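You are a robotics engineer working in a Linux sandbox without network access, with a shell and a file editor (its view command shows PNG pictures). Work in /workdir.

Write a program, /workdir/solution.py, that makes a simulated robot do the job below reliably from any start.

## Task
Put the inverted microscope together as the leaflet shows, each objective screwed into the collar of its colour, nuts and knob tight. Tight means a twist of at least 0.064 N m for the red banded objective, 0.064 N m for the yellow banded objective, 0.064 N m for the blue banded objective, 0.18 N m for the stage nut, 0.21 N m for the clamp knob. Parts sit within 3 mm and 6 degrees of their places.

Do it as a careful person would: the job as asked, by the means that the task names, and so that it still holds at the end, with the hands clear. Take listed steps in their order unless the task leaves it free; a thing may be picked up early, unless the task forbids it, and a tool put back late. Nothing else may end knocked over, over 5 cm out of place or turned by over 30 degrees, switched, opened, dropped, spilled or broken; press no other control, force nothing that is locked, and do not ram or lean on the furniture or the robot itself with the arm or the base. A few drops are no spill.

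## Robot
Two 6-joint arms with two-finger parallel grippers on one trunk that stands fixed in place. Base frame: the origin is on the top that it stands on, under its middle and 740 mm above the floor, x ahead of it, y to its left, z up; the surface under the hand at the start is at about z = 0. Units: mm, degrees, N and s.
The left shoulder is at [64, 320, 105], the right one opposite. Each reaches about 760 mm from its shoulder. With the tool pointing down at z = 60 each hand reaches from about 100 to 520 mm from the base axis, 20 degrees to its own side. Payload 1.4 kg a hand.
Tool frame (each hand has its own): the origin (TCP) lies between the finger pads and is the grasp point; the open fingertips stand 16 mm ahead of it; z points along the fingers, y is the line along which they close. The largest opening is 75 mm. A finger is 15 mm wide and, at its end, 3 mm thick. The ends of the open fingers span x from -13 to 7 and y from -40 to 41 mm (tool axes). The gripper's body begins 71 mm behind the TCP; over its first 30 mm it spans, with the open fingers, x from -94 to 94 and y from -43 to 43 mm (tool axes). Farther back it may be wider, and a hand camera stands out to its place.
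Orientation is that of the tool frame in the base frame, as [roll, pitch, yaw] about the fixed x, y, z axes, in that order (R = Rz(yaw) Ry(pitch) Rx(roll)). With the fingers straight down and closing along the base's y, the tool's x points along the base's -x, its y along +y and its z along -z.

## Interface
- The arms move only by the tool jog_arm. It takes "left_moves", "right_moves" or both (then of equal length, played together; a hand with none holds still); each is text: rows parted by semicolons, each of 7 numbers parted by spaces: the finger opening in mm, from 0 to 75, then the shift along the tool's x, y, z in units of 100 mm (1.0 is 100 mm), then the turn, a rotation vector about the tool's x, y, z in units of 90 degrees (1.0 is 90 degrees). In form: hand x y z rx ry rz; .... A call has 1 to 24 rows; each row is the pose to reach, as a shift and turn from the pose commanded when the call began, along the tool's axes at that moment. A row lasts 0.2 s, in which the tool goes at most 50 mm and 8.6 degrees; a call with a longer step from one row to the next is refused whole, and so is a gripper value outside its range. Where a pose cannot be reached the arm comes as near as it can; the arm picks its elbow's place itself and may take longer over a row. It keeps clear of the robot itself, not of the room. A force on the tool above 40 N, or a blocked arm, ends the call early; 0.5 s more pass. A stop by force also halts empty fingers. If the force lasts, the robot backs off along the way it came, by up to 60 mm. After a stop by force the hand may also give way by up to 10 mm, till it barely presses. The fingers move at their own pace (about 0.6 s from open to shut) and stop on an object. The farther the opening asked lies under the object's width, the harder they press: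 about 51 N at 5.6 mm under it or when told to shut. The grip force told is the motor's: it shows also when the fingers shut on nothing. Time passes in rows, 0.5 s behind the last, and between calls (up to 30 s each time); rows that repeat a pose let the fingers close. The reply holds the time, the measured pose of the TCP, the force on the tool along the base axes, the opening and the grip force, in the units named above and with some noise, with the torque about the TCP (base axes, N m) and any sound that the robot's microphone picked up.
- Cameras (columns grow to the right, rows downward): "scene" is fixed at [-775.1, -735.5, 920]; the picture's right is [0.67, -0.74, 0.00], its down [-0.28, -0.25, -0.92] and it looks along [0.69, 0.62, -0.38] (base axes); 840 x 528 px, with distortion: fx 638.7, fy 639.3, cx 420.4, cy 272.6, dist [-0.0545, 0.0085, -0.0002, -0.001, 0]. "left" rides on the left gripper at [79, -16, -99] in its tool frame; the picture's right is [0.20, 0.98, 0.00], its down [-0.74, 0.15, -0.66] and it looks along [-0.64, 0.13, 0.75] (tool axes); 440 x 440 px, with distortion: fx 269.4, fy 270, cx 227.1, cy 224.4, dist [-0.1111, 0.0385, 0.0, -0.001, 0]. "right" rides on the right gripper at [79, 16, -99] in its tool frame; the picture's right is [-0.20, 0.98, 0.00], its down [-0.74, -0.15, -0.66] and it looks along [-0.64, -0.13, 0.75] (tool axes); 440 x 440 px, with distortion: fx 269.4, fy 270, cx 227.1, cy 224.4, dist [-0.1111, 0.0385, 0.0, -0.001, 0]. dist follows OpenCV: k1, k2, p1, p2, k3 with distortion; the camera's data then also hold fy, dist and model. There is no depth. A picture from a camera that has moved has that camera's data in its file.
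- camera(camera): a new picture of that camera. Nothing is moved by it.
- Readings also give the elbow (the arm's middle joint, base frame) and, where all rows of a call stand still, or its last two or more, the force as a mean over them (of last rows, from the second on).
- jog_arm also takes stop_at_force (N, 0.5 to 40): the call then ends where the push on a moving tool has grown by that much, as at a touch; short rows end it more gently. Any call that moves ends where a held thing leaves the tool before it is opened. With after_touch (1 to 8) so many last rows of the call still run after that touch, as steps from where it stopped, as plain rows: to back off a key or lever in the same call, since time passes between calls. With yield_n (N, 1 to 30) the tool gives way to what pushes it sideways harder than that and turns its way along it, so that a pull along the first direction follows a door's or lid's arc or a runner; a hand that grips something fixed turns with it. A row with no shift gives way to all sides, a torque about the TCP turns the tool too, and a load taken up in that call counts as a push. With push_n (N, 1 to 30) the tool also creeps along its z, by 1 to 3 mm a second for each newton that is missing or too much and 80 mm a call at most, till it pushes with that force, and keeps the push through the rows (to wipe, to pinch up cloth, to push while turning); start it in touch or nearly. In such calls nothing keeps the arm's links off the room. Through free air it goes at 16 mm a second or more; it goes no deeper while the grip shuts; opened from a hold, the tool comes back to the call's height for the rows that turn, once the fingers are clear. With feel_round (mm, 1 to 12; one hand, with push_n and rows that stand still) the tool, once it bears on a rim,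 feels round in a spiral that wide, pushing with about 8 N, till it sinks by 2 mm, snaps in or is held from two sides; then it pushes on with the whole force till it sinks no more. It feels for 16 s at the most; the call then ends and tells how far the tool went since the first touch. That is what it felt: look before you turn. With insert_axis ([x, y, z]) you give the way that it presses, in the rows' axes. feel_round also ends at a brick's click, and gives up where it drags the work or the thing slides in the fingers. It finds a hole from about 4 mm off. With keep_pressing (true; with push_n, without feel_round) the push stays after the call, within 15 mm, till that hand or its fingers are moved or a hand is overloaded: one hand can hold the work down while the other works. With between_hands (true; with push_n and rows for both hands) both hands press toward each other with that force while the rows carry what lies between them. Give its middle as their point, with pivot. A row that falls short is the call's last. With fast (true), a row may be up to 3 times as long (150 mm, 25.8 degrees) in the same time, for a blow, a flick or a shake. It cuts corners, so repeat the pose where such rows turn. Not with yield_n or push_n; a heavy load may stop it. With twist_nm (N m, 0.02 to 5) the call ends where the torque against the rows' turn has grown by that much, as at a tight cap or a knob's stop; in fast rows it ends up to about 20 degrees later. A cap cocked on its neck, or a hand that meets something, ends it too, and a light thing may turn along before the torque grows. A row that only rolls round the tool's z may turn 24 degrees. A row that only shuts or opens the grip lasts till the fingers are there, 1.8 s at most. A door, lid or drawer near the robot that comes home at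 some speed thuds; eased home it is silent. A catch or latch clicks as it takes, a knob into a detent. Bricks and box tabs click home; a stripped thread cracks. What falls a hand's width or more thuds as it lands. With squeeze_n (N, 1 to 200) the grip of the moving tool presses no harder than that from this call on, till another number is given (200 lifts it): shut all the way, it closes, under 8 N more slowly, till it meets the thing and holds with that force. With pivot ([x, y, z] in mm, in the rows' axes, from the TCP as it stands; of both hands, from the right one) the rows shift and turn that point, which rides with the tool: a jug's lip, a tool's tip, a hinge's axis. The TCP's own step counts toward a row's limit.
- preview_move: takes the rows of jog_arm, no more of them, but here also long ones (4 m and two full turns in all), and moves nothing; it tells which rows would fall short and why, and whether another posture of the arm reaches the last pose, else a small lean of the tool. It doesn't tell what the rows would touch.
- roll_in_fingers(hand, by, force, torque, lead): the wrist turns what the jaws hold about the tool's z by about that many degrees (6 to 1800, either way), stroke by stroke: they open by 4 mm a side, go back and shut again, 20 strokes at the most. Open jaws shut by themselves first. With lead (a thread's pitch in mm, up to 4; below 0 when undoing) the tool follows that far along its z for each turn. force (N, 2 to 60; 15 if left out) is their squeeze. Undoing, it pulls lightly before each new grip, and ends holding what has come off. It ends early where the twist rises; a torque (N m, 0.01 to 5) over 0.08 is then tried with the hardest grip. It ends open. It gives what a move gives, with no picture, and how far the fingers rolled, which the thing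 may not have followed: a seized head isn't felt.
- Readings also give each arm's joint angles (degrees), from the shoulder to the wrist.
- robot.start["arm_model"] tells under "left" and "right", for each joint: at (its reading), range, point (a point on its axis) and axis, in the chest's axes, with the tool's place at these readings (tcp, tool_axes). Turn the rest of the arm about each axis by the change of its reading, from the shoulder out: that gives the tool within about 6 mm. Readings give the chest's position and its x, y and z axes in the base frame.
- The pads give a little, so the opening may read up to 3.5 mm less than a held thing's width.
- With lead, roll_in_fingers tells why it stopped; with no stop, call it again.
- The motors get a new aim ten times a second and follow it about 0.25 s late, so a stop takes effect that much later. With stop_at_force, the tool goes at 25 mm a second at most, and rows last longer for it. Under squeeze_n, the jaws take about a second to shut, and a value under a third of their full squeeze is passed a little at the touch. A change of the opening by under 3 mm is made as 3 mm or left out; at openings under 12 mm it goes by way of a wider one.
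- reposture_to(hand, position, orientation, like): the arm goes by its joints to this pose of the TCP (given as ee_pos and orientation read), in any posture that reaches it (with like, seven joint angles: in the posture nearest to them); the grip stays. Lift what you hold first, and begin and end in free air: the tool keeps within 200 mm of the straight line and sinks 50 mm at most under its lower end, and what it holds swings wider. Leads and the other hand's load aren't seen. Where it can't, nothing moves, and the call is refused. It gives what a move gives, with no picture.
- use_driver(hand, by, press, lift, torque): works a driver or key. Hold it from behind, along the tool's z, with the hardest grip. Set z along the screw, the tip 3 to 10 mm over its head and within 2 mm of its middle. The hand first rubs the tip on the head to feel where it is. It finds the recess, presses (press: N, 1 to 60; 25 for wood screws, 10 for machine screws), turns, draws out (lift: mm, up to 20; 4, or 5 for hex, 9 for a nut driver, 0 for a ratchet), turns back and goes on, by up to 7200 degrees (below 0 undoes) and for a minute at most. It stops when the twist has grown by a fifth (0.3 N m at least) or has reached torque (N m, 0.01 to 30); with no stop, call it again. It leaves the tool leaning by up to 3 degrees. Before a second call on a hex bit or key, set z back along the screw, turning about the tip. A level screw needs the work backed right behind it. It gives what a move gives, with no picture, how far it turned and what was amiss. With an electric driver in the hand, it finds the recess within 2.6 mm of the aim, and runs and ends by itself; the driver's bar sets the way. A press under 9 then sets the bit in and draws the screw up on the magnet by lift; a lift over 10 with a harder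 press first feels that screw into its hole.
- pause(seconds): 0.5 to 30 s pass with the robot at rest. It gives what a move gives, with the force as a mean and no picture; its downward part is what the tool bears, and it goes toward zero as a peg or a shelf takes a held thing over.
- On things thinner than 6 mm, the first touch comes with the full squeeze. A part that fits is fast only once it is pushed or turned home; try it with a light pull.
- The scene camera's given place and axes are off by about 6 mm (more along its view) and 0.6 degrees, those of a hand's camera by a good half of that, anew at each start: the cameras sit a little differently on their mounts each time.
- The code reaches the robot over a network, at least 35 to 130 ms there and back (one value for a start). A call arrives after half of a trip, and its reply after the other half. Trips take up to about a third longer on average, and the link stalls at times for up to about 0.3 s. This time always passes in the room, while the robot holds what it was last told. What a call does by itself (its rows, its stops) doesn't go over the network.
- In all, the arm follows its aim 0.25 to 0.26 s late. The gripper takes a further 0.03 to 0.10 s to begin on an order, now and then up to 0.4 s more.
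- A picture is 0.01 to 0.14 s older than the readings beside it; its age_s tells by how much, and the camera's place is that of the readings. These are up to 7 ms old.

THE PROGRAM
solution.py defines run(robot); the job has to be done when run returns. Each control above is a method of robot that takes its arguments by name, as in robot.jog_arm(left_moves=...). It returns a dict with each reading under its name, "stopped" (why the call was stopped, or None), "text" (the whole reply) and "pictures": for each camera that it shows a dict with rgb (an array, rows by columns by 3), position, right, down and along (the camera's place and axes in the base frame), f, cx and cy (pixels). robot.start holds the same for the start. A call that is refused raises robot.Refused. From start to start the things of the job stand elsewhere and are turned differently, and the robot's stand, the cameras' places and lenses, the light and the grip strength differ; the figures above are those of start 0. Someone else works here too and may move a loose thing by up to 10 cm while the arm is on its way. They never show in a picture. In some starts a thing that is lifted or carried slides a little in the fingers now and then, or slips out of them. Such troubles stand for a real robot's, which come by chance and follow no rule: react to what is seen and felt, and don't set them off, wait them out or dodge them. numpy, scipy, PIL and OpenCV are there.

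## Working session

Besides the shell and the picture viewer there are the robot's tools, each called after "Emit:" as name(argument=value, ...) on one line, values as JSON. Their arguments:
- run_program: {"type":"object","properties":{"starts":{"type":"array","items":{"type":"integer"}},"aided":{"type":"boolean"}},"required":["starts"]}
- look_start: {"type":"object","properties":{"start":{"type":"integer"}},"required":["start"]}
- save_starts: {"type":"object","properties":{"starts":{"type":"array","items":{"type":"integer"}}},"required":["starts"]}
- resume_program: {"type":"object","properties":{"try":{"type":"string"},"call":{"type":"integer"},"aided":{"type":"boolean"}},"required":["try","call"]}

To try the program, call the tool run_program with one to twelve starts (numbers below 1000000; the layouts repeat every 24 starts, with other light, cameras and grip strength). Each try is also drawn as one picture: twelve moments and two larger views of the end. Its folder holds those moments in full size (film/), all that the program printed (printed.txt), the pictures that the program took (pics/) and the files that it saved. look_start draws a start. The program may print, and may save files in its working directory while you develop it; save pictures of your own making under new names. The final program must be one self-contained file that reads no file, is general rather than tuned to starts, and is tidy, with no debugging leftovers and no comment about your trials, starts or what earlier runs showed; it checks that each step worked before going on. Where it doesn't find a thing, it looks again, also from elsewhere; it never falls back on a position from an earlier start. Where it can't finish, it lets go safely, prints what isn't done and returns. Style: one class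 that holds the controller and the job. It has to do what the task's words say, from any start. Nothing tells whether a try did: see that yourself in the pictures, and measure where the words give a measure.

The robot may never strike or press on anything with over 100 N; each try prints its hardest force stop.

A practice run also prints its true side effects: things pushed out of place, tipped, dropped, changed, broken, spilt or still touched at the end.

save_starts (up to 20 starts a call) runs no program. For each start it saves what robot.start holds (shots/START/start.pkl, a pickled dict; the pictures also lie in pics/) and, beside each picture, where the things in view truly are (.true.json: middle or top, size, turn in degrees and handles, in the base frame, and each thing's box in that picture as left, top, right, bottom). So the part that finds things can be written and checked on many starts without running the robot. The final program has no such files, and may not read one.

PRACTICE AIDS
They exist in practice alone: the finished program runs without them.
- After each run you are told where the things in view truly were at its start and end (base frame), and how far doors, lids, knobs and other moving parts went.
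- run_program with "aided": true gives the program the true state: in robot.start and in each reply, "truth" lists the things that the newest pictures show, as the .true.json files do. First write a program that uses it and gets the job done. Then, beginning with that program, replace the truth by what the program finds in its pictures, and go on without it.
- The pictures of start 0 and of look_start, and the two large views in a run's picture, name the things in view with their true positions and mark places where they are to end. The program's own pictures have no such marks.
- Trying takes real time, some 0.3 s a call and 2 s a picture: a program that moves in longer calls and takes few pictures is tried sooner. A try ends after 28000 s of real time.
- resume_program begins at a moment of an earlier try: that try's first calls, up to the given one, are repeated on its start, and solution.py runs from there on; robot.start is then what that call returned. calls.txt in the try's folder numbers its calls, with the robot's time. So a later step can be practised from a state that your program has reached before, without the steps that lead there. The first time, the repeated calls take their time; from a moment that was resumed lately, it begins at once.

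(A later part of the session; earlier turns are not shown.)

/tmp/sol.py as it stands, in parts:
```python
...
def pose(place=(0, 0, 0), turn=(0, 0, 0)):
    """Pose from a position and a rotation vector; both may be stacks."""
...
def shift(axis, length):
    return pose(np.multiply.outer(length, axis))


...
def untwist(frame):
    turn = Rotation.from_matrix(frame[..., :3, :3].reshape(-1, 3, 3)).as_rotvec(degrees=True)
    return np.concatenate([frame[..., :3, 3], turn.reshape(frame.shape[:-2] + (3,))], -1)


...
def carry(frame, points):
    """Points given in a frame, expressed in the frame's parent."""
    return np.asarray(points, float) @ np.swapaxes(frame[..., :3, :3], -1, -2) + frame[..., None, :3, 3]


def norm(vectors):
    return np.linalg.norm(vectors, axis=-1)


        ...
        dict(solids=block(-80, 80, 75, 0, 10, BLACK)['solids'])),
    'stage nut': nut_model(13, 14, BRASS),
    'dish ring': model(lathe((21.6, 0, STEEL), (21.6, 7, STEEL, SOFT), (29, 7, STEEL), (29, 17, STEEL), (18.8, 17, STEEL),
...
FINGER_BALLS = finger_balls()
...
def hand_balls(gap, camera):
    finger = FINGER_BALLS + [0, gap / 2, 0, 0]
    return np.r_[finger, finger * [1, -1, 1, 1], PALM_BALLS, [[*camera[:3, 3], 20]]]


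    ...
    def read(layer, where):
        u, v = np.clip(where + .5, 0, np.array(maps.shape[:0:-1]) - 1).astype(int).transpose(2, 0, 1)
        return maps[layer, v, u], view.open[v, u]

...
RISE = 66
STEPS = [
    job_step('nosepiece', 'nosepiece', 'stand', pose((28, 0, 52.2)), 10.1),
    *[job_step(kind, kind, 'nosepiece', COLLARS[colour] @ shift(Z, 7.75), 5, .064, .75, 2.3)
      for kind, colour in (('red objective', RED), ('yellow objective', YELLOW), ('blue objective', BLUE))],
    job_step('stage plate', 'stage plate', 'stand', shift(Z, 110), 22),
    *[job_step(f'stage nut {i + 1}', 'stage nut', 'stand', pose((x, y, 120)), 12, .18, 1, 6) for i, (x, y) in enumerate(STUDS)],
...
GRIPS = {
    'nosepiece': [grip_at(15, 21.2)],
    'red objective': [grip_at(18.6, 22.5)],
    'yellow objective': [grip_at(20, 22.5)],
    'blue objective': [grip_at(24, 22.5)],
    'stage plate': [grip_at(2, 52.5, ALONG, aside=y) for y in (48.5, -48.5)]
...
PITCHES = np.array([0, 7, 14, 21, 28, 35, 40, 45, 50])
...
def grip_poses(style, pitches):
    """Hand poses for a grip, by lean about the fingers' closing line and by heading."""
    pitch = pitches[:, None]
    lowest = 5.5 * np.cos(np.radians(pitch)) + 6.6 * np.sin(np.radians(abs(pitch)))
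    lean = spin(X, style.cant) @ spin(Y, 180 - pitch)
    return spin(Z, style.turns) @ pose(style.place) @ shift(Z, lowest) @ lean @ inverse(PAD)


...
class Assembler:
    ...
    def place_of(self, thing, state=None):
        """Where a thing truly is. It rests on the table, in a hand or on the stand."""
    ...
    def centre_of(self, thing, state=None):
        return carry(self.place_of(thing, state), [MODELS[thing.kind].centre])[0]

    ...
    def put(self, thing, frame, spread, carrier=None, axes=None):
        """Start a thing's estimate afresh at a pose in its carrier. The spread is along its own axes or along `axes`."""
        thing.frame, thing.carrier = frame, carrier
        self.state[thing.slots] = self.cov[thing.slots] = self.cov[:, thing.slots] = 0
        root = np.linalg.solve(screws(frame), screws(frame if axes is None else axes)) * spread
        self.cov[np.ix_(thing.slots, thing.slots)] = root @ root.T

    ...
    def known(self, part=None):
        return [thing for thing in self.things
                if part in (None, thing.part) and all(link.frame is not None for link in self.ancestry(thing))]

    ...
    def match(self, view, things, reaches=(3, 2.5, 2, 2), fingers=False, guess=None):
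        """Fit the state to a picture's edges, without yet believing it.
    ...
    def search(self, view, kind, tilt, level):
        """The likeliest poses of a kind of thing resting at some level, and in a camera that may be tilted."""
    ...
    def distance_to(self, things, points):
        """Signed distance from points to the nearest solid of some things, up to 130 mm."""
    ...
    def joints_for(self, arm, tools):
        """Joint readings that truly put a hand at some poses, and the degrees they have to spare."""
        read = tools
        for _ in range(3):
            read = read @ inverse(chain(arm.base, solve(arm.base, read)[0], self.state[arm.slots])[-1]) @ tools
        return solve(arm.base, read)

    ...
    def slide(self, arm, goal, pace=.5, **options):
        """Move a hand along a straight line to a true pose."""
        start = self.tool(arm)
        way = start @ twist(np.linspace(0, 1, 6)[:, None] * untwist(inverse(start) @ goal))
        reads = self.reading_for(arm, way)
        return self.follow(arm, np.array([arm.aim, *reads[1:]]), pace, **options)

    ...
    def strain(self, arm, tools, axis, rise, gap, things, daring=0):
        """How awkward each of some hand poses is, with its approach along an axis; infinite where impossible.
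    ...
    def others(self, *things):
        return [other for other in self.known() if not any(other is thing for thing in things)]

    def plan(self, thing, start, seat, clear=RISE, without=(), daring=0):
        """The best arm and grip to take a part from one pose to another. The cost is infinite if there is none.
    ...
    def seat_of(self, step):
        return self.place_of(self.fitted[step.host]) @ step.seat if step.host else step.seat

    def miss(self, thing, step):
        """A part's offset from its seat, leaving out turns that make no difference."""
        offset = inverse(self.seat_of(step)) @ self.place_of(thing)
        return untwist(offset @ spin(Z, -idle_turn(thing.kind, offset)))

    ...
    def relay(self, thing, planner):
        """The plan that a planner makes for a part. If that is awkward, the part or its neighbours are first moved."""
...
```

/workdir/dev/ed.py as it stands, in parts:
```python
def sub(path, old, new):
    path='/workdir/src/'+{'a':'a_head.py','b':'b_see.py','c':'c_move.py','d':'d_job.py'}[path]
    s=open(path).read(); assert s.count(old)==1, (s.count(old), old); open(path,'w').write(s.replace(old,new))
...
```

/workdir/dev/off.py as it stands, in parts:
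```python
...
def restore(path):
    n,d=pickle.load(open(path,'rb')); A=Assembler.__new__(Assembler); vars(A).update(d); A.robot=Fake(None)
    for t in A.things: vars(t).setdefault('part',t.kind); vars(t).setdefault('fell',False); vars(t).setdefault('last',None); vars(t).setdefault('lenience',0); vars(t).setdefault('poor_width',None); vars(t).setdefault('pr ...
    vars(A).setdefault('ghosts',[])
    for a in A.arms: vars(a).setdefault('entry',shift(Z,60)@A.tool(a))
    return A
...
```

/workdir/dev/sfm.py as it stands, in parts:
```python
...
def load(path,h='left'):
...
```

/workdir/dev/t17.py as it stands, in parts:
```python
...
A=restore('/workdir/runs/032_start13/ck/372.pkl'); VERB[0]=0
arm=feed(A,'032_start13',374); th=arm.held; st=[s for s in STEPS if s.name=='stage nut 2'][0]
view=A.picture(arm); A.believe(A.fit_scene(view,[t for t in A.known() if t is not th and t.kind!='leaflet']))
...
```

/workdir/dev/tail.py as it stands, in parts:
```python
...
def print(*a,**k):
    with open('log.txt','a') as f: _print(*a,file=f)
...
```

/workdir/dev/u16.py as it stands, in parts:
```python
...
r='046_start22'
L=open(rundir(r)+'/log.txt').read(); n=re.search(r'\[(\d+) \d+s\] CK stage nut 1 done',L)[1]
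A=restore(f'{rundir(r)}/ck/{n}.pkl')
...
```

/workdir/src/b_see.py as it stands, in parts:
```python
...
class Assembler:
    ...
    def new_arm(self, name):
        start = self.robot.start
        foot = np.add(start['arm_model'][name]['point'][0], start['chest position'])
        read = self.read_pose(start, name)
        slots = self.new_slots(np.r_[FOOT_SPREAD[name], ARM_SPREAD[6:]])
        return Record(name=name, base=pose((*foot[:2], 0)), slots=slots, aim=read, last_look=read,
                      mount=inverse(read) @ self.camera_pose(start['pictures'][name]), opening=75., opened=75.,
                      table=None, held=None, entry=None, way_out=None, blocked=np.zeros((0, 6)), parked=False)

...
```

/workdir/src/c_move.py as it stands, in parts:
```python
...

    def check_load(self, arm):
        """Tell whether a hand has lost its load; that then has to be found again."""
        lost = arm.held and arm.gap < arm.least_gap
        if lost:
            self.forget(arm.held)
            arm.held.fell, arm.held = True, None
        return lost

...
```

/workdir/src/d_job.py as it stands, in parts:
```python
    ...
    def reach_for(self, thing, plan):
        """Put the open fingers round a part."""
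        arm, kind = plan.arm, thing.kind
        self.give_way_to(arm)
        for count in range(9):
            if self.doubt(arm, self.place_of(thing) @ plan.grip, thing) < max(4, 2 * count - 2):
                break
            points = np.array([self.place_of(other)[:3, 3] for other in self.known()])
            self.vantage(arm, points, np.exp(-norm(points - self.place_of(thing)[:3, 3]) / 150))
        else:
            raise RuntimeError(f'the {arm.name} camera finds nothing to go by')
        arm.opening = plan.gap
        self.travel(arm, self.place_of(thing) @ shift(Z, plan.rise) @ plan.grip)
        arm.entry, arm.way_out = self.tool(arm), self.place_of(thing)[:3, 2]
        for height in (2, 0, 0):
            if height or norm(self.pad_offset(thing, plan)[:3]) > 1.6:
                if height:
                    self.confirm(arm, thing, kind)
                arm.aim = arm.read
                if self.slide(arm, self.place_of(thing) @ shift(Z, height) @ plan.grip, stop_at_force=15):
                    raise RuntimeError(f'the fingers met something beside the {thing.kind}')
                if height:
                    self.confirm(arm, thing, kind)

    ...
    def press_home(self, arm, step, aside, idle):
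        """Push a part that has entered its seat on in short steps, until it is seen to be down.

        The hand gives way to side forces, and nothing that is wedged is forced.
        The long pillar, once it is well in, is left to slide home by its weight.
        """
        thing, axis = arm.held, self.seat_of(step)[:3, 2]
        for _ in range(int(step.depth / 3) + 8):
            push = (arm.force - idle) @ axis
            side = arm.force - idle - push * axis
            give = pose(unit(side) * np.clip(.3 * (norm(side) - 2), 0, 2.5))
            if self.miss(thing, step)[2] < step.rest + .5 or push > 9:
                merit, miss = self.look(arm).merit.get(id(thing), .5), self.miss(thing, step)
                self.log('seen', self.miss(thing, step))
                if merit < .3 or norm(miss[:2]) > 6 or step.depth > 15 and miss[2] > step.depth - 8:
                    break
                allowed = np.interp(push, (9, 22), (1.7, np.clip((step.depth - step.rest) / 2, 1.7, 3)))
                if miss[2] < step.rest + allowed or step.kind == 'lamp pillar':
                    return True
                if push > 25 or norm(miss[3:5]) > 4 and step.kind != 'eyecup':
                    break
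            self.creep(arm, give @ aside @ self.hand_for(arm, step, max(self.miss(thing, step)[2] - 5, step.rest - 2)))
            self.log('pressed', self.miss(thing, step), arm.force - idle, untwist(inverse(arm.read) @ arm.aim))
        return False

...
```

```bash
cd /workdir/dev; grep -n "CK stage nut" ../runs/050_start44/log.txt; cat > q92.py <<'E'
from off import *
import re
n=[int(re.match(r'\[(\d+)',l)[1]) for l in open('../runs/050_start44/log.txt') if 'CK stage nut 1 done' in l][0]
A=restore(f'../runs/050_start44/ck/{n}.pkl')
for t in A.things: vars(t).setdefault('bumps',0)
S=A.place_of(A.known('stand')[0]); print(untwist(S), A.centre_of(A.known('stand')[0]), [untwist(A.place_of(t))[:3] for t in A.known('stage nut')])
nut=[t for t in A.known('stage nut') if t.carrier is None][0]
A.put(nut,pose((369,320,0)),(1,1,.1,.1,.1,1)); nut.trust=2
step=[s for s in STEPS if s.name=='stage nut 2'][0]; arm=A.arms[0]; others=A.others(nut); here=A.place_of(nut)
t=time.time(); p=A.plan(nut,here,A.seat_of(step),step.clear); print(p.cost,p.pitch,untwist(here@p.grip),time.time()-t)
st=GRIPS['stage nut'][0]; tools=here@grip_poses(st,PITCHES)
np.set_printoptions(precision=0,linewidth=200)
for daring in (0,2,4.5,11):
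    c=A.strain(arm,tools,Z,RISE,st.gap,others,daring); print(daring); print(np.where(np.isfinite(c),c,0).astype(int))
b=hand_balls(st.gap,arm.mount)[2*len(FINGER_BALLS):]
print((A.distance_to(others,carry(tools,b[:,:3]))-b[:,3]).min(-1).astype(int))
print(A.joints_for(arm,tools)[1].astype(int))
E
ulimit -v 2500000; timeout 200 python3 q92.py; python3 - <<'E'
import json
for n in (391,397,476):
    d=json.load(open(f'/workdir/runs/058_start92/pics/{n}_left.json')); print({k:d[k] for k in ('position','along','right')})
E
sed -n '345,362p' ../runs/058_start92/calls.txt; ls -d ../runs/*start105 ../runs/*start81
```

```text
241:[252 581s] CK stage nut 1 brought
251:[262 594s] CK stage nut 1 on thread
290:[312 729s] CK stage nut 1 tight
293:[316 732s] CK stage nut 1 done
303:[328 756s] CK stage nut 2 brought
314:[338 770s] CK stage nut 2 on thread
364:[402 930s] CK stage nut 2 tight
367:[406 934s] CK stage nut 2 done
[246.15 283.43   0.35   0.09  -0.08 -86.44] [245.58 290.61  66.35] [array([303.72, 354.61, 120.53]), array([400.39,  55.05,   0.05])]
inf 0 [369.  320.   19.5   0.  180.    0. ] 0.3140232563018799
0
[[0 0 0 0 0 0 0 0 0 0 0 0 0 0 0 0 0 0 0 0 0 0 0 0]
 [0 0 0 0 0 0 0 0 0 0 0 0 0 0 0 0 0 0 0 0 0 0 0 0]
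 [0 0 0 0 0 0 0 0 0 0 0 0 0 0 0 0 0 0 0 0 0 0 0 0]
 [0 0 0 0 0 0 0 0 0 0 0 0 0 0 0 0 0 0 0 0 0 0 0 0]
 [0 0 0 0 0 0 0 0 0 0 0 0 0 0 0 0 0 0 0 0 0 0 0 0]
 [0 0 0 0 0 0 0 0 0 0 0 0 0 0 0 0 0 0 0 0 0 0 0 0]
 [0 0 0 0 0 0 0 0 0 0 0 0 0 0 0 0 0 0 0 0 0 0 0 0]
 [0 0 0 0 0 0 0 0 0 0 0 0 0 0 0 0 0 0 0 0 0 0 0 0]
 [0 0 0 0 0 0 0 0 0 0 0 0 0 0 0 0 0 0 0 0 0 0 0 0]]
2
[[0 0 0 0 0 0 0 0 0 0 0 0 0 0 0 0 0 0 0 0 0 0 0 0]
 [0 0 0 0 0 0 0 0 0 0 0 0 0 0 0 0 0 0 0 0 0 0 0 0]
 [0 0 0 0 0 0 0 0 0 0 0 0 0 0 0 0 0 0 0 0 0 0 0 0]
 [0 0 0 0 0 0 0 0 0 0 0 0 0 0 0 0 0 0 0 0 0 0 0 0]
 [0 0 0 0 0 0 0 0 0 0 0 0 0 0 0 0 0 0 0 0 0 0 0 0]
 [0 0 0 0 0 0 0 0 0 0 0 0 0 0 0 0 0 0 0 0 0 0 0 0]
 [0 0 0 0 0 0 0 0 0 0 0 0 0 0 0 0 0 0 0 0 0 0 0 0]
 [0 0 0 0 0 0 0 0 0 0 0 0 0 0 0 0 0 0 0 0 0 0 0 0]
 [0 0 0 0 0 0 0 0 0 0 0 0 0 0 0 0 0 0 0 0 0 0 0 0]]
4.5
[[ 0  0  0  0  0 15  0  0  0  0  0  0  0  0  0  0  0  0  0 19  0  0  0  0]
 [ 0  0  0  0  0  0  0  0  0  0  0  0  0  0  0  0  0  0  0  0  0  0  0  0]
 [ 0  0  0  0  0  0  0  0  0  0  0  0  0  0  0  0  0  0  0  0  0  0  0  0]
 [ 0  0  0  0  0  0  0  0  0  0  0  0  0  0  0  0  0  0  0  0  0  0  0  0]
 [ 0  0  0  0  0  0  0  0  0  0  0  0  0  0  0  0  0  0  0  0  0  0  0  0]
 [ 0  0  0  0  0  0  0  0  0  0  0  0  0  0  0  0  0  0  0  0  0  0  0  0]
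 [ 0  0  0  0  0  0  0  0  0  0  0  0  0  0  0  0  0  0  0  0  0  0  0  0]
 [ 0  0  0  0  0  0  0  0  0  0  0  0  0  0  0  0  0  0  0  0  0  0  0  0]
 [ 0  0  0  0  0  0  0  0  0  0  0  0  0  0  0  0  0  0  0  0  0  0  0  0]]
11
[[ 0  0  0  0  0  8 10  0  0  0  0  0  0  0  0  0  0  0 26  9  0  0  0  0]
 [ 0  0  0  0  0 13 11  0  0  0  0  0  0  0  0  0  0  0 22 10  0  0  0  0]
 [ 0  0  0  0  0  0 13  0  0  0  0  0  0  0  0  0  0  0 19 14  0  0  0  0]
 [ 0  0  0  0  0  0 15  0  0  0  0  0  0  0  0  0  0  0 16 22  0  0  0  0]
 [ 0  0  0  0  0  0 18 20  0  0  0  0  0  0  0  0  0  0 16  0  0  0  0  0]
 [ 0  0  0  0  0  0 21  0  0  0  0  0  0  0  0  0  0  0 24  0  0  0  0  0]
 [ 0  0  0  0  0  0 24  0  0  0  0  0  0  0  0  0  0  0  0  0  0  0  0  0]
 [ 0  0  0  0  0  0 26  0  0  0  0  0  0  0  0  0  0  0  0  0  0  0  0  0]
 [ 0  0  0  0  0  0 27  0  0  0  0  0  0  0  0  0  0  0  0  0  0  0  0  0]]
[[-20 -21 -21 -18  -8   7   4  -4 -13 -22 -25 -18 -17 -17 -15 -14 -14 -14   0   6  -6 -20 -26 -20]
 [-21 -21 -21 -21 -19   1   3  -7 -21 -24 -23 -24 -24 -23 -23 -23 -23 -15   0   4  -9 -12 -21 -21]
 [-22 -23 -23 -23 -16  -2   2  -6 -16 -20 -20 -20 -20 -20 -20 -20 -19 -11   0   1 -10 -19 -22 -22]
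 [-21 -21 -21 -21 -24  -1   2  -2  -8 -11 -12 -10  -8  -9 -11 -12 -10  -5   1   0 -12 -22 -22 -22]
 [-26 -26 -27 -21 -19  -3   2   1  -4  -8  -8  -8  -4  -7  -8  -8  -7   0   3   0 -23 -26 -26 -26]
 [-18 -24 -22 -19 -19  -3   2   5   2   0   0  -3  -1   5   1   0   0   4   4  -5 -25 -32 -23 -18]
 [-20 -21 -21 -21 -25  -8   1   7   7   6  -5 -11 -10  -3   9   7   6   8   4 -11 -20 -23 -25 -22]
 [-30 -30 -30 -30 -30 -13   0   8  12   1 -12 -19 -17 -11   1  14  12  11   2 -12 -30 -31 -36 -31]
 [-41 -41 -41 -41 -34 -14   0  10  15  -5 -19 -26 -25 -19  -5  14  17   6  -4 -12 -32 -41 -42 -41]]
[[ 30  30  31  31  32  32  33  24   9  -6 -23 -40 -57 -55 -38 -21  -5  10  25  33  32  31  31  31]
 [ 39  39  38  37  36  35  33  20   5 -10 -26 -41 -57 -56 -40 -24  -8   6  21  34  36  37  38  38]
 [ 47  47  45  43  40  37  31  16   1 -14 -29 -43 -58 -57 -43 -28 -13   2  17  33  39  42  45  46]
 [ 47  47  48  49  44  38  27  11  -3 -18 -32 -45 -58 -58 -45 -31 -17  -2  13  29  41  47  49  47]
 [ 39  39  41  44  48  39  23   6  -8 -22 -35 -47 -59 -60 -48 -35 -21  -7   8  25  42  46  43  40]
 [ 32  32  35  39  45  36  18   1 -13 -26 -38 -49 -59 -61 -50 -39 -26 -12   3  20  39  42  36  33]
 [ 26  27  30  36  43  33  14  -2 -17 -29 -40 -50 -59 -61 -52 -41 -30 -16   0  17  37  39  32  28]
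 [ 21  22  25  32  39  29   9  -7 -21 -32 -42 -51 -59 -62 -53 -44 -33 -21  -5  13  34  36  28  23]
 [ 16  17  21  28  34  26   4 -12 -25 -35 -44 -52 -60 -63 -55 -47 -37 -25 -10   9  31  33  24  18]]
{'position': [342.2, 388.1, 190.4], 'along': [0.2487, -0.5747, -0.7797], 'right': [0.9303, 0.3657, 0.0272]}
{'position': [342.1, 390.5, 191.8], 'along': [0.2496, -0.5749, -0.7793], 'right': [0.9339, 0.3556, 0.0368]}
{'position': [341.8, 390.9, 192.1], 'along': [0.2376, -0.5806, -0.7788], 'right': [0.9374, 0.3472, 0.0272]}
345 871.7 s camera
346 874.8 s jog_arm
347 876.5 s pause
348 877.7 s jog_arm
349 879.6 s jog_arm
350 911.6 s jog_arm
351 911.8 s camera
352 915.0 s jog_arm
353 916.6 s pause
354 917.7 s jog_arm
355 919.5 s jog_arm
356 951.4 s jog_arm
357 951.5 s camera
358 954.8 s jog_arm
359 956.4 s pause
360 957.6 s jog_arm
361 959.5 s jog_arm
362 991.3 s jog_arm
../runs/051_start81
../runs/056_start105
```

```bash
cd /workdir; cp -r src src_057; cat dev/ed.py; for d in runs/05[2-8]_*; do echo $d $(stat -c %y $d/solution.py | cut -c12-19) $(stat -c %y $d/calls.txt | cut -c12-19) $(ls -tr --time-style=+%T -l $d/pics 2>/dev/null| awk 'NR==2{print $6} END{print $6}') $(grep -h "real time" $d/printed.txt); done; grep -h "met something beside" runs/0[45]*/log.txt runs/05[678]*/printed.txt | grep -v CK | sort | uniq -c; nproc; df -h /workdir | tail -1
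```

```text
def sub(path, old, new):
    path='/workdir/src/'+{'a':'a_head.py','b':'b_see.py','c':'c_move.py','d':'d_job.py'}[path]
    s=open(path).read(); assert s.count(old)==1, (s.count(old), old); open(path,'w').write(s.replace(old,new))
def redef(path, name, new):
    """replace a method (or top-level def) by name"""
    import re
    path='/workdir/src/'+{'a':'a_head.py','b':'b_see.py','c':'c_move.py','d':'d_job.py'}[path]
    s=open(path).read(); m=re.search(r'^( *)def '+name+r'\(.*?(?=\n\n+ {0,4}(?:def |@|# ---|class |[A-Z_]+ = )|\Z)',s,re.S|re.M); assert m,name
    if new: s=s[:m.start()]+new.strip('\n')+s[m.end():]
    else: s=s[:m.start()]+s[m.end():].lstrip('\n')
    open(path,'w').write(s.rstrip('\n')+'\n')
runs/052_start73 02:40:38 00:00:00 real time 940 cpu 417
runs/053_start63 03:42:39 00:00:00 real time 383 cpu 158
runs/054_start63 05:36:03 00:00:00 real time 386 cpu 58
runs/055_start66 05:48:18 00:00:00 real time 172 cpu 14
runs/056_start105 07:25:16 00:00:00 00:00:00 00:00:00
runs/056_start67 07:25:17 00:00:00 00:00:00 00:00:00
runs/056_start68 07:25:00 00:00:00 00:00:00 00:00:00
runs/056_start69 07:24:46 00:00:00 00:00:00 00:00:00
runs/056_start71 07:25:16 00:00:00 00:00:00 00:00:00
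runs/056_start83 07:25:19 00:00:00 00:00:00 00:00:00
runs/056_start85 07:24:45 00:00:00 00:00:00 00:00:00
runs/056_start86 07:25:03 00:00:00 00:00:00 00:00:00
runs/056_start87 07:25:01 00:00:00 00:00:00 00:00:00
runs/056_start88 07:25:01 00:00:00 00:00:00 00:00:00
runs/056_start89 07:24:46 00:00:00 00:00:00 00:00:00
runs/056_start97 07:24:45 00:00:00 00:00:00 00:00:00
runs/057_start100 09:01:24 00:00:00 00:00:00 00:00:00
runs/057_start101 09:01:45 00:00:00 00:00:00 00:00:00
runs/057_start102 09:02:07 00:00:00 00:00:00 00:00:00
runs/057_start103 09:02:03 00:00:00 00:00:00 00:00:00
runs/057_start104 09:02:07 00:00:00 00:00:00 00:00:00
runs/057_start69 09:01:23 00:00:00 00:00:00 00:00:00
runs/057_start90 09:02:06 00:00:00 00:00:00 00:00:00
runs/057_start93 09:01:44 00:00:00 00:00:00 00:00:00
runs/057_start94 09:01:44 00:00:00 00:00:00 00:00:00
runs/057_start96 09:01:24 00:00:00 00:00:00 00:00:00
runs/057_start98 09:01:24 00:00:00 00:00:00 00:00:00
runs/057_start99 09:01:41 00:00:00 00:00:00 00:00:00
runs/058_start106 10:08:41 00:00:00 00:00:00 00:00:00
runs/058_start107 10:08:42 00:00:00 00:00:00 00:00:00
runs/058_start108 10:08:57 00:00:00 00:00:00 00:00:00
runs/058_start109 10:08:26 00:00:00 00:00:00 00:00:00
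runs/058_start110 10:08:42 00:00:00 00:00:00 00:00:00
runs/058_start111 10:08:25 00:00:00 00:00:00 00:00:00
runs/058_start112 10:08:26 00:00:00 00:00:00 00:00:00
runs/058_start113 10:08:58 00:00:00 00:00:00 00:00:00
runs/058_start129 10:08:43 00:00:00 00:00:00 00:00:00
runs/058_start91 10:08:25 00:00:00 00:00:00 00:00:00
runs/058_start92 10:08:58 00:00:00 00:00:00 00:00:00
runs/058_start95 10:08:57 00:00:00 00:00:00 00:00:00
      1 Trouble: the fingers met something beside the dish ring.
     14 Trouble: the fingers met something beside the stage nut.
      3 Trouble: the fingers met something beside the stage plate.
2
/dev/vda        252G   35G   47G  43% /
```

```bash
cd /workdir/dev; python3 - <<'E'
from ed import *
sub('b',"table=None, held=None, entry=None, way_out=None, blocked=np.zeros((0, 6)), parked=False)",
        "table=None, held=None, entry=None, way_out=None, blocked=np.zeros((0, 6)), bumped=None, parked=False)")
sub('c','''    def check_load(self, arm):''','''    def bump(self, arm, goal, trouble):
        """Give up an approach that met something, and for good if the same one did so before."""
        joints = self.joints_for(arm, goal)[0]
        if arm.bumped is not None and norm(joints - arm.bumped) < 5:
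            arm.blocked = np.vstack([arm.blocked, joints])
        arm.bumped = joints
        raise RuntimeError(trouble)

    def check_load(self, arm):''')
sub('d','''                arm.aim = arm.read
                if self.slide(arm, self.place_of(thing) @ shift(Z, height) @ plan.grip, stop_at_force=15):
                    raise RuntimeError(f'the fingers met something beside the {thing.kind}')
''','''                arm.aim, goal = arm.read, self.place_of(thing) @ shift(Z, height) @ plan.grip
                if self.slide(arm, goal, stop_at_force=15):
                    self.bump(arm, goal, f'the hand met something beside the {thing.kind}')
''')
sub('d','''        The long pillar, once it is well in, is left to slide home by its weight.
        """
        thing, axis = arm.held, self.seat_of(step)[:3, 2]
''','''        A push fit may stop a little short, but a screwed part has to reach its thread.
        The long pillar, once it is well in, is left to slide home by its weight.
        """
        thing, axis = arm.held, self.seat_of(step)[:3, 2]
        shortfall = (1.4, 1.4) if step.kind == 'clamp knob' else (1.7, 1.7 if step.twist else np.clip((step.depth - step.rest) / 2, 1.7, 3))
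''')
sub('d','''        shortfall = (1.4, 1.4) if step.kind == 'clamp knob' else (1.7, 1.7 if step.twist else np.clip((step.depth - step.rest) / 2, 1.7, 3))
''','''        shortfall, hardest = (1.7, 14) if step.twist else (np.clip((step.depth - step.rest) / 2, 1.7, 3), 25)
''')
sub('d','''                allowed = np.interp(push, (9, 22), (1.7, np.clip((step.depth - step.rest) / 2, 1.7, 3)))
                if miss[2] < step.rest + allowed or step.kind == 'lamp pillar':
                    return True
                if push > 25 or''','''                if miss[2] < step.rest + np.interp(push, (9, 22), (1.7, shortfall)) or step.kind == 'lamp pillar':
                    return True
                if push > hardest or''')
E
cd ..; python3 - <<'E'
import glob,re
for f in sorted(glob.glob('runs/0[45]*/log.txt')):
    L=open(f).read().splitlines(); cur=None
    for l in L:
        v=lambda:[[float(x) for x in g.split()] for g in re.findall(r'\[([-\d. e+]+)\]',l.split(']',1)[1])]
        m=re.search(r'CK (clamp knob|stage nut \d|\w+ objective) brought',l)
        if m: cur=m.group(1); seen=[]; last=0; n=0
        if cur:
            if ' lined ' in l: n+=1; seen.append('|'); last=0
            if ' pressed ' in l: last=v()[1][2]
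            if ' seen ' in l: seen.append((v()[0][2],last))
            if ' inspected ' in l or 'TROUBLE' in l:
                S=[s for s in seen if s!='|']
                if len(S)>1 or S and (S[0][1]>9 or S[0][0]>7): print(f.split('/')[1],cur,*seen[-12:],l[-70:])
                cur=None
E
cd dev; cat >> q92.py <<'E'
print('-----')
def take(thing,plan):
    print('take pitch',plan.pitch,'cost',round(plan.cost),A.joints_for(arm,here@plan.grip)[0])
    A.bump(plan.arm,here@shift(Z,2)@plan.grip,'met')
A.take=take
for k in range(6):
    try: A.relay(nut,lambda s:A.plan(nut,s,A.seat_of(step),step.clear))
    except RuntimeError as e: print(e,len(arm.blocked),flush=True)
    if k==2: break
E
ulimit -v 2500000; time timeout 400 python3 q92.py | sed -n '/-----/,$p'
```

```text
040_start24 blue objective | (2.88, 14.2) [188 426s] inspected [ 0.01 -0.24  3.05  0.02  0.13  0.  ] 0.69
040_start26 stage nut 2 | (5.83, 9.2) [326 719s] inspected [ 0.17 -0.19  5.84  0.03  0.02  0.  ] 0.69
040_start27 red objective | (2.57, 14.7) [75 151s] inspected [-0.   -0.07  2.86  0.23 -0.06 -0.  ] 0.69
040_start27 yellow objective | (3.2, 15.7) [127 265s] inspected [ 0.02 -0.03  2.86 -0.15  0.06  0.  ] 0.68
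040_start30 red objective | | | (2.75, 14.5) [147 315s] inspected [ 0.21  0.05  3.05  0.14  0.25 -0.  ] 0.71
040_start33 stage nut 2 | (10.41, 0) (9.9, 21.9) (9.41, 30.0) | | | (10.34, 19.6) (5.15, 11.1) [411 943s] inspected [ 4.82 -3.03 -4.8   0.41  1.61 -0.  ] 0.15
040_start34 blue objective | (3.38, 17.0) [183 411s] inspected [ 0.11  0.08  3.61 -0.09  0.05 -0.  ] 0.76
040_start38 yellow objective | (2.81, 15.0) [142 331s] inspected [ 0.09 -0.11  3.15 -0.02  0.04 -0.  ] 0.69
043_start31 red objective | (3.05, 19.6) [148 325s] inspected [-0.05  0.06  2.36  0.03  0.07 -0.  ] 0.64
044_start29 stage nut 2 | (5.97, 9.5) [340 765s] inspected [ 0.06 -0.09  5.95  0.07  0.01  0.  ] 0.62
044_start35 blue objective | (2.64, 14.0) [186 450s] inspected [ 0.14  0.2   3.24 -0.15  0.12  0.  ] 0.72
044_start37 red objective | (2.87, 13.3) [77 198s] inspected [0.17 0.14 2.81 0.09 0.13 0.  ] 0.65
044_start39 yellow objective | | (3.18, 11.4) [192 434s] inspected [-0.03 -0.09  2.87 -0.04 -0.01  0.  ] 0.69
044_start39 stage nut 1 | | | | | | (7.19, 3.7) | | | | (6.23, 5.3) [383 800s] inspected [ 0.01  0.    5.81 -0.    0.02  0.  ] 0.58
044_start49 yellow objective | (3.14, 12.4) [141 348s] inspected [ 0.11 -0.13  2.62 -0.24  0.03 -0.  ] 0.66
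044_start49 stage nut 2 | (5.97, 9.1) [358 832s] inspected [-0.06  0.01  6.04  0.04  0.   -0.  ] 0.69
044_start50 stage nut 2 | (5.91, 10.2) [349 795s] inspected [ 0.03 -0.04  6.04  0.05  0.04  0.  ] 0.68
046_start51 yellow objective | (2.49, 13.0) [141 322s] inspected [ 0.02  0.1   2.67 -0.13  0.05 -0.  ] 0.64
046_start51 stage nut 2 | (11.88, 0) (5.91, 8.1) [345 786s] inspected [ 0.05 -0.05  5.93  0.05 -0.    0.  ] 0.73
047_start22 stage nut 2 | (4.09, 0.5) | (7.21, 6.7) | (6.04, -0.1) | (7.12, 4.6) | (6.47, 2.2) | (7.92, 5.5) [456 1277s] CK TROUBLE the stage nut 2 does not find its seat
049_start22 stage nut 2 | (6.35, 10.0) [408 1234s] inspected [ 0.06 -0.13  6.12  0.07 -0.04  0.  ] 0.7
050_start46 red objective | (2.43, 9.5) [95 207s] inspected [-0.1  -0.02  2.91  0.08  0.13 -0.  ] 0.64
050_start47 yellow objective | (2.99, 12.7) [121 274s] inspected [ 0.02 -0.03  2.77 -0.1  -0.09 -0.  ] 0.7
050_start74 yellow objective | (2.27, 11.5) [136 310s] inspected [ 0.12  0.1   2.39 -0.18  0.13  0.  ] 0.63
050_start74 blue objective | | (2.94, 14.5) [197 442s] inspected [ 0.22  0.04  3.31  0.04 -0.1  -0.  ] 0.78
050_start76 yellow objective | (2.93, 15.8) [130 293s] inspected [-0.   -0.04  2.9  -0.02  0.02  0.  ] 0.69
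050_start76 blue objective | | (3.01, 14.1) [188 421s] inspected [ 0.13  0.12  3.04 -0.13  0.21  0.  ] 0.74
050_start78 red objective | (2.39, 20.3) [71 163s] inspected [ 0.14 -0.04  2.97 -0.06  0.07  0.  ] 0.67
051_start65 red objective | (3.32, 12.4) [79 194s] inspected [ 0.14  0.03  2.81  0.07  0.   -0.  ] 0.61
051_start65 stage nut 2 | (5.95, 10.1) [346 792s] inspected [ 0.07 -0.09  5.91  0.01  0.01 -0.  ] 0.66
051_start66 stage nut 2 | (6.04, 10.7) [372 834s] inspected [ 0.11 -0.05  6.17  0.02 -0.02 -0.  ] 0.75
051_start72 red objective | (2.35, 12.5) [78 180s] inspected [0.21 0.2  3.23 0.05 0.1  0.  ] 0.71
051_start72 yellow objective | (2.76, 12.3) [131 300s] inspected [ 0.06 -0.12  2.59 -0.09  0.04  0.  ] 0.63
051_start72 blue objective | (2.73, 12.3) [186 419s] inspected [ 0.17  0.11  3.25 -0.09  0.12  0.  ] 0.69
051_start73 blue objective | (2.91, 11.9) [207 479s] inspected [-0.02  0.42  3.45 -0.16  0.31  0.  ] 0.76
051_start79 stage nut 2 | (5.62, 9.3) [333 777s] inspected [ 0.07 -0.05  5.94  0.02  0.03 -0.  ] 0.64
051_start81 red objective | | (3.09, 16.1) [84 186s] inspected [ 0.19 -0.17  3.01  0.14  0.19 -0.  ] 0.65
051_start82 blue objective | (3.05, 9.8) [181 414s] inspected [ 0.07  0.08  3.04 -0.04  0.11 -0.  ] 0.73
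-----
relay stage nut [ 176.  559.    0.   -0.   -0. -133.] inf 22.49
take pitch 0 cost 23 [ 11.  17. 109.  53.   3. -61.]
Traceback (most recent call last):
  File "/workdir/dev/q92.py", line 24, in <module>
    try: A.relay(nut,lambda s:A.plan(nut,s,A.seat_of(step),step.clear))
         ~~~~~~~^^^^^^^^^^^^^^^^^^^^^^^^^^^^^^^^^^^^^^^^^^^^^^^^^^^^^^^
  File "/tmp/sol.py", line 1904, in relay
    if not any(self.move_aside(thing, planner, daring=daring) for daring in (2, 4.5, 11)):
           ~~~^^^^^^^^^^^^^^^^^^^^^^^^^^^^^^^^^^^^^^^^^^^^^^^^^^^^^^^^^^^^^^^^^^^^^^^^^^^
  File "/tmp/sol.py", line 1904, in <genexpr>
    if not any(self.move_aside(thing, planner, daring=daring) for daring in (2, 4.5, 11)):
               ~~~~~~~~~~~~~~~^^^^^^^^^^^^^^^^^^^^^^^^^^^^^^^
  File "/tmp/sol.py", line 1870, in move_aside
    self.take(thing, plans[best])
    ~~~~~~~~~^^^^^^^^^^^^^^^^^^^^
  File "/workdir/dev/q92.py", line 21, in take
    A.bump(plan.arm,here@shift(Z,2)@plan.grip,'met')
    ~~~~~~^^^^^^^^^^^^^^^^^^^^^^^^^^^^^^^^^^^^^^^^^^
  File "/tmp/sol.py", line 1283, in bump
    if arm.bumped is not None and norm(joints - arm.bumped) < 5:
       ^^^^^^^^^^
AttributeError: 'types.SimpleNamespace' object has no attribute 'bumped'

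real	1m16.532s
user	1m14.879s
sys	0m1.555s
```

```bash
cd /workdir/dev; python3 - <<'E'
s=open('q92.py').read().split("print('-----')")[0]+'''print('-----')
for a in A.arms: a.bumped=None
spot=pose((176,559,0))
for k in range(10):
    p=next(p for p in (A.plan(nut,here,spot,daring=d) for d in (2,4.5,11)) if np.isfinite(p.cost))
    print('pitch',p.pitch,A.joints_for(arm,here@p.grip)[0],end=' ')
    try: A.bump(p.arm,here@shift(Z,2)@p.grip,'met')
    except RuntimeError as e: print(e,len(arm.blocked),flush=True)
'''
open('q92.py','w').write(s)
E
ulimit -v 2500000; timeout 200 python3 q92.py | sed -n '/-----/,$p'; cd ..; python3 dev/final.py; diff dev/solution_057.py solution.py; python3 -c "import solution"; awk 'length>130' solution.py | wc -l
```

```text
-----
pitch 0 [ 11.  17. 109.  53.   3. -61.] met 0
pitch 0 [ 11.  17. 109.  53.   3. -61.] met 1
pitch 0 [ -4.  16. 111.  53.   3.  74.] met 1
pitch 0 [ -4.  16. 111.  53.   3.  74.] met 2
pitch 0 [ 12.  15. 112.  53.   3. -75.] met 2
pitch 0 [ 12.  15. 112.  53.   3. -75.] met 3
pitch 7 [  0.  14. 112.  51.  -4.  78.] met 3
pitch 7 [  0.  14. 112.  51.  -4.  78.] met 4
pitch 7 [  8.  14. 112.  53.  10. -79.] met 4
pitch 7 [  8.  14. 112.  53.  10. -79.] met 5
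1988 lines; longest 130 ; open(): False
773c773
<                       table=None, held=None, entry=None, way_out=None, blocked=np.zeros((0, 6)), parked=False)
---
>                       table=None, held=None, entry=None, way_out=None, blocked=np.zeros((0, 6)), bumped=None, parked=False)
1271a1272,1279
>     def bump(self, arm, goal, trouble):
>         """Give up an approach that met something, and for good if the same one did so before."""
>         joints = self.joints_for(arm, goal)[0]
>         if arm.bumped is not None and norm(joints - arm.bumped) < 5:
>             arm.blocked = np.vstack([arm.blocked, joints])
>         arm.bumped = joints
>         raise RuntimeError(trouble)
> 
1600,1602c1608,1610
<                 arm.aim = arm.read
<                 if self.slide(arm, self.place_of(thing) @ shift(Z, height) @ plan.grip, stop_at_force=15):
<                     raise RuntimeError(f'the fingers met something beside the {thing.kind}')
---
>                 arm.aim, goal = arm.read, self.place_of(thing) @ shift(Z, height) @ plan.grip
>                 if self.slide(arm, goal, stop_at_force=15):
>                     self.bump(arm, goal, f'the hand met something beside the {thing.kind}')
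1670a1679
>         A push fit may stop a little short, but a screwed part has to reach its thread.
1673a1683
>         shortfall, hardest = (1.7, 14) if step.twist else (np.clip((step.depth - step.rest) / 2, 1.7, 3), 25)
1682,1683c1692
<                 allowed = np.interp(push, (9, 22), (1.7, np.clip((step.depth - step.rest) / 2, 1.7, 3)))
<                 if miss[2] < step.rest + allowed or step.kind == 'lamp pillar':
---
>                 if miss[2] < step.rest + np.interp(push, (9, 22), (1.7, shortfall)) or step.kind == 'lamp pillar':
1685c1694
<                 if push > 25 or norm(miss[3:5]) > 4 and step.kind != 'eyecup':
---
>                 if push > hardest or norm(miss[3:5]) > 4 and step.kind != 'eyecup':
0
```

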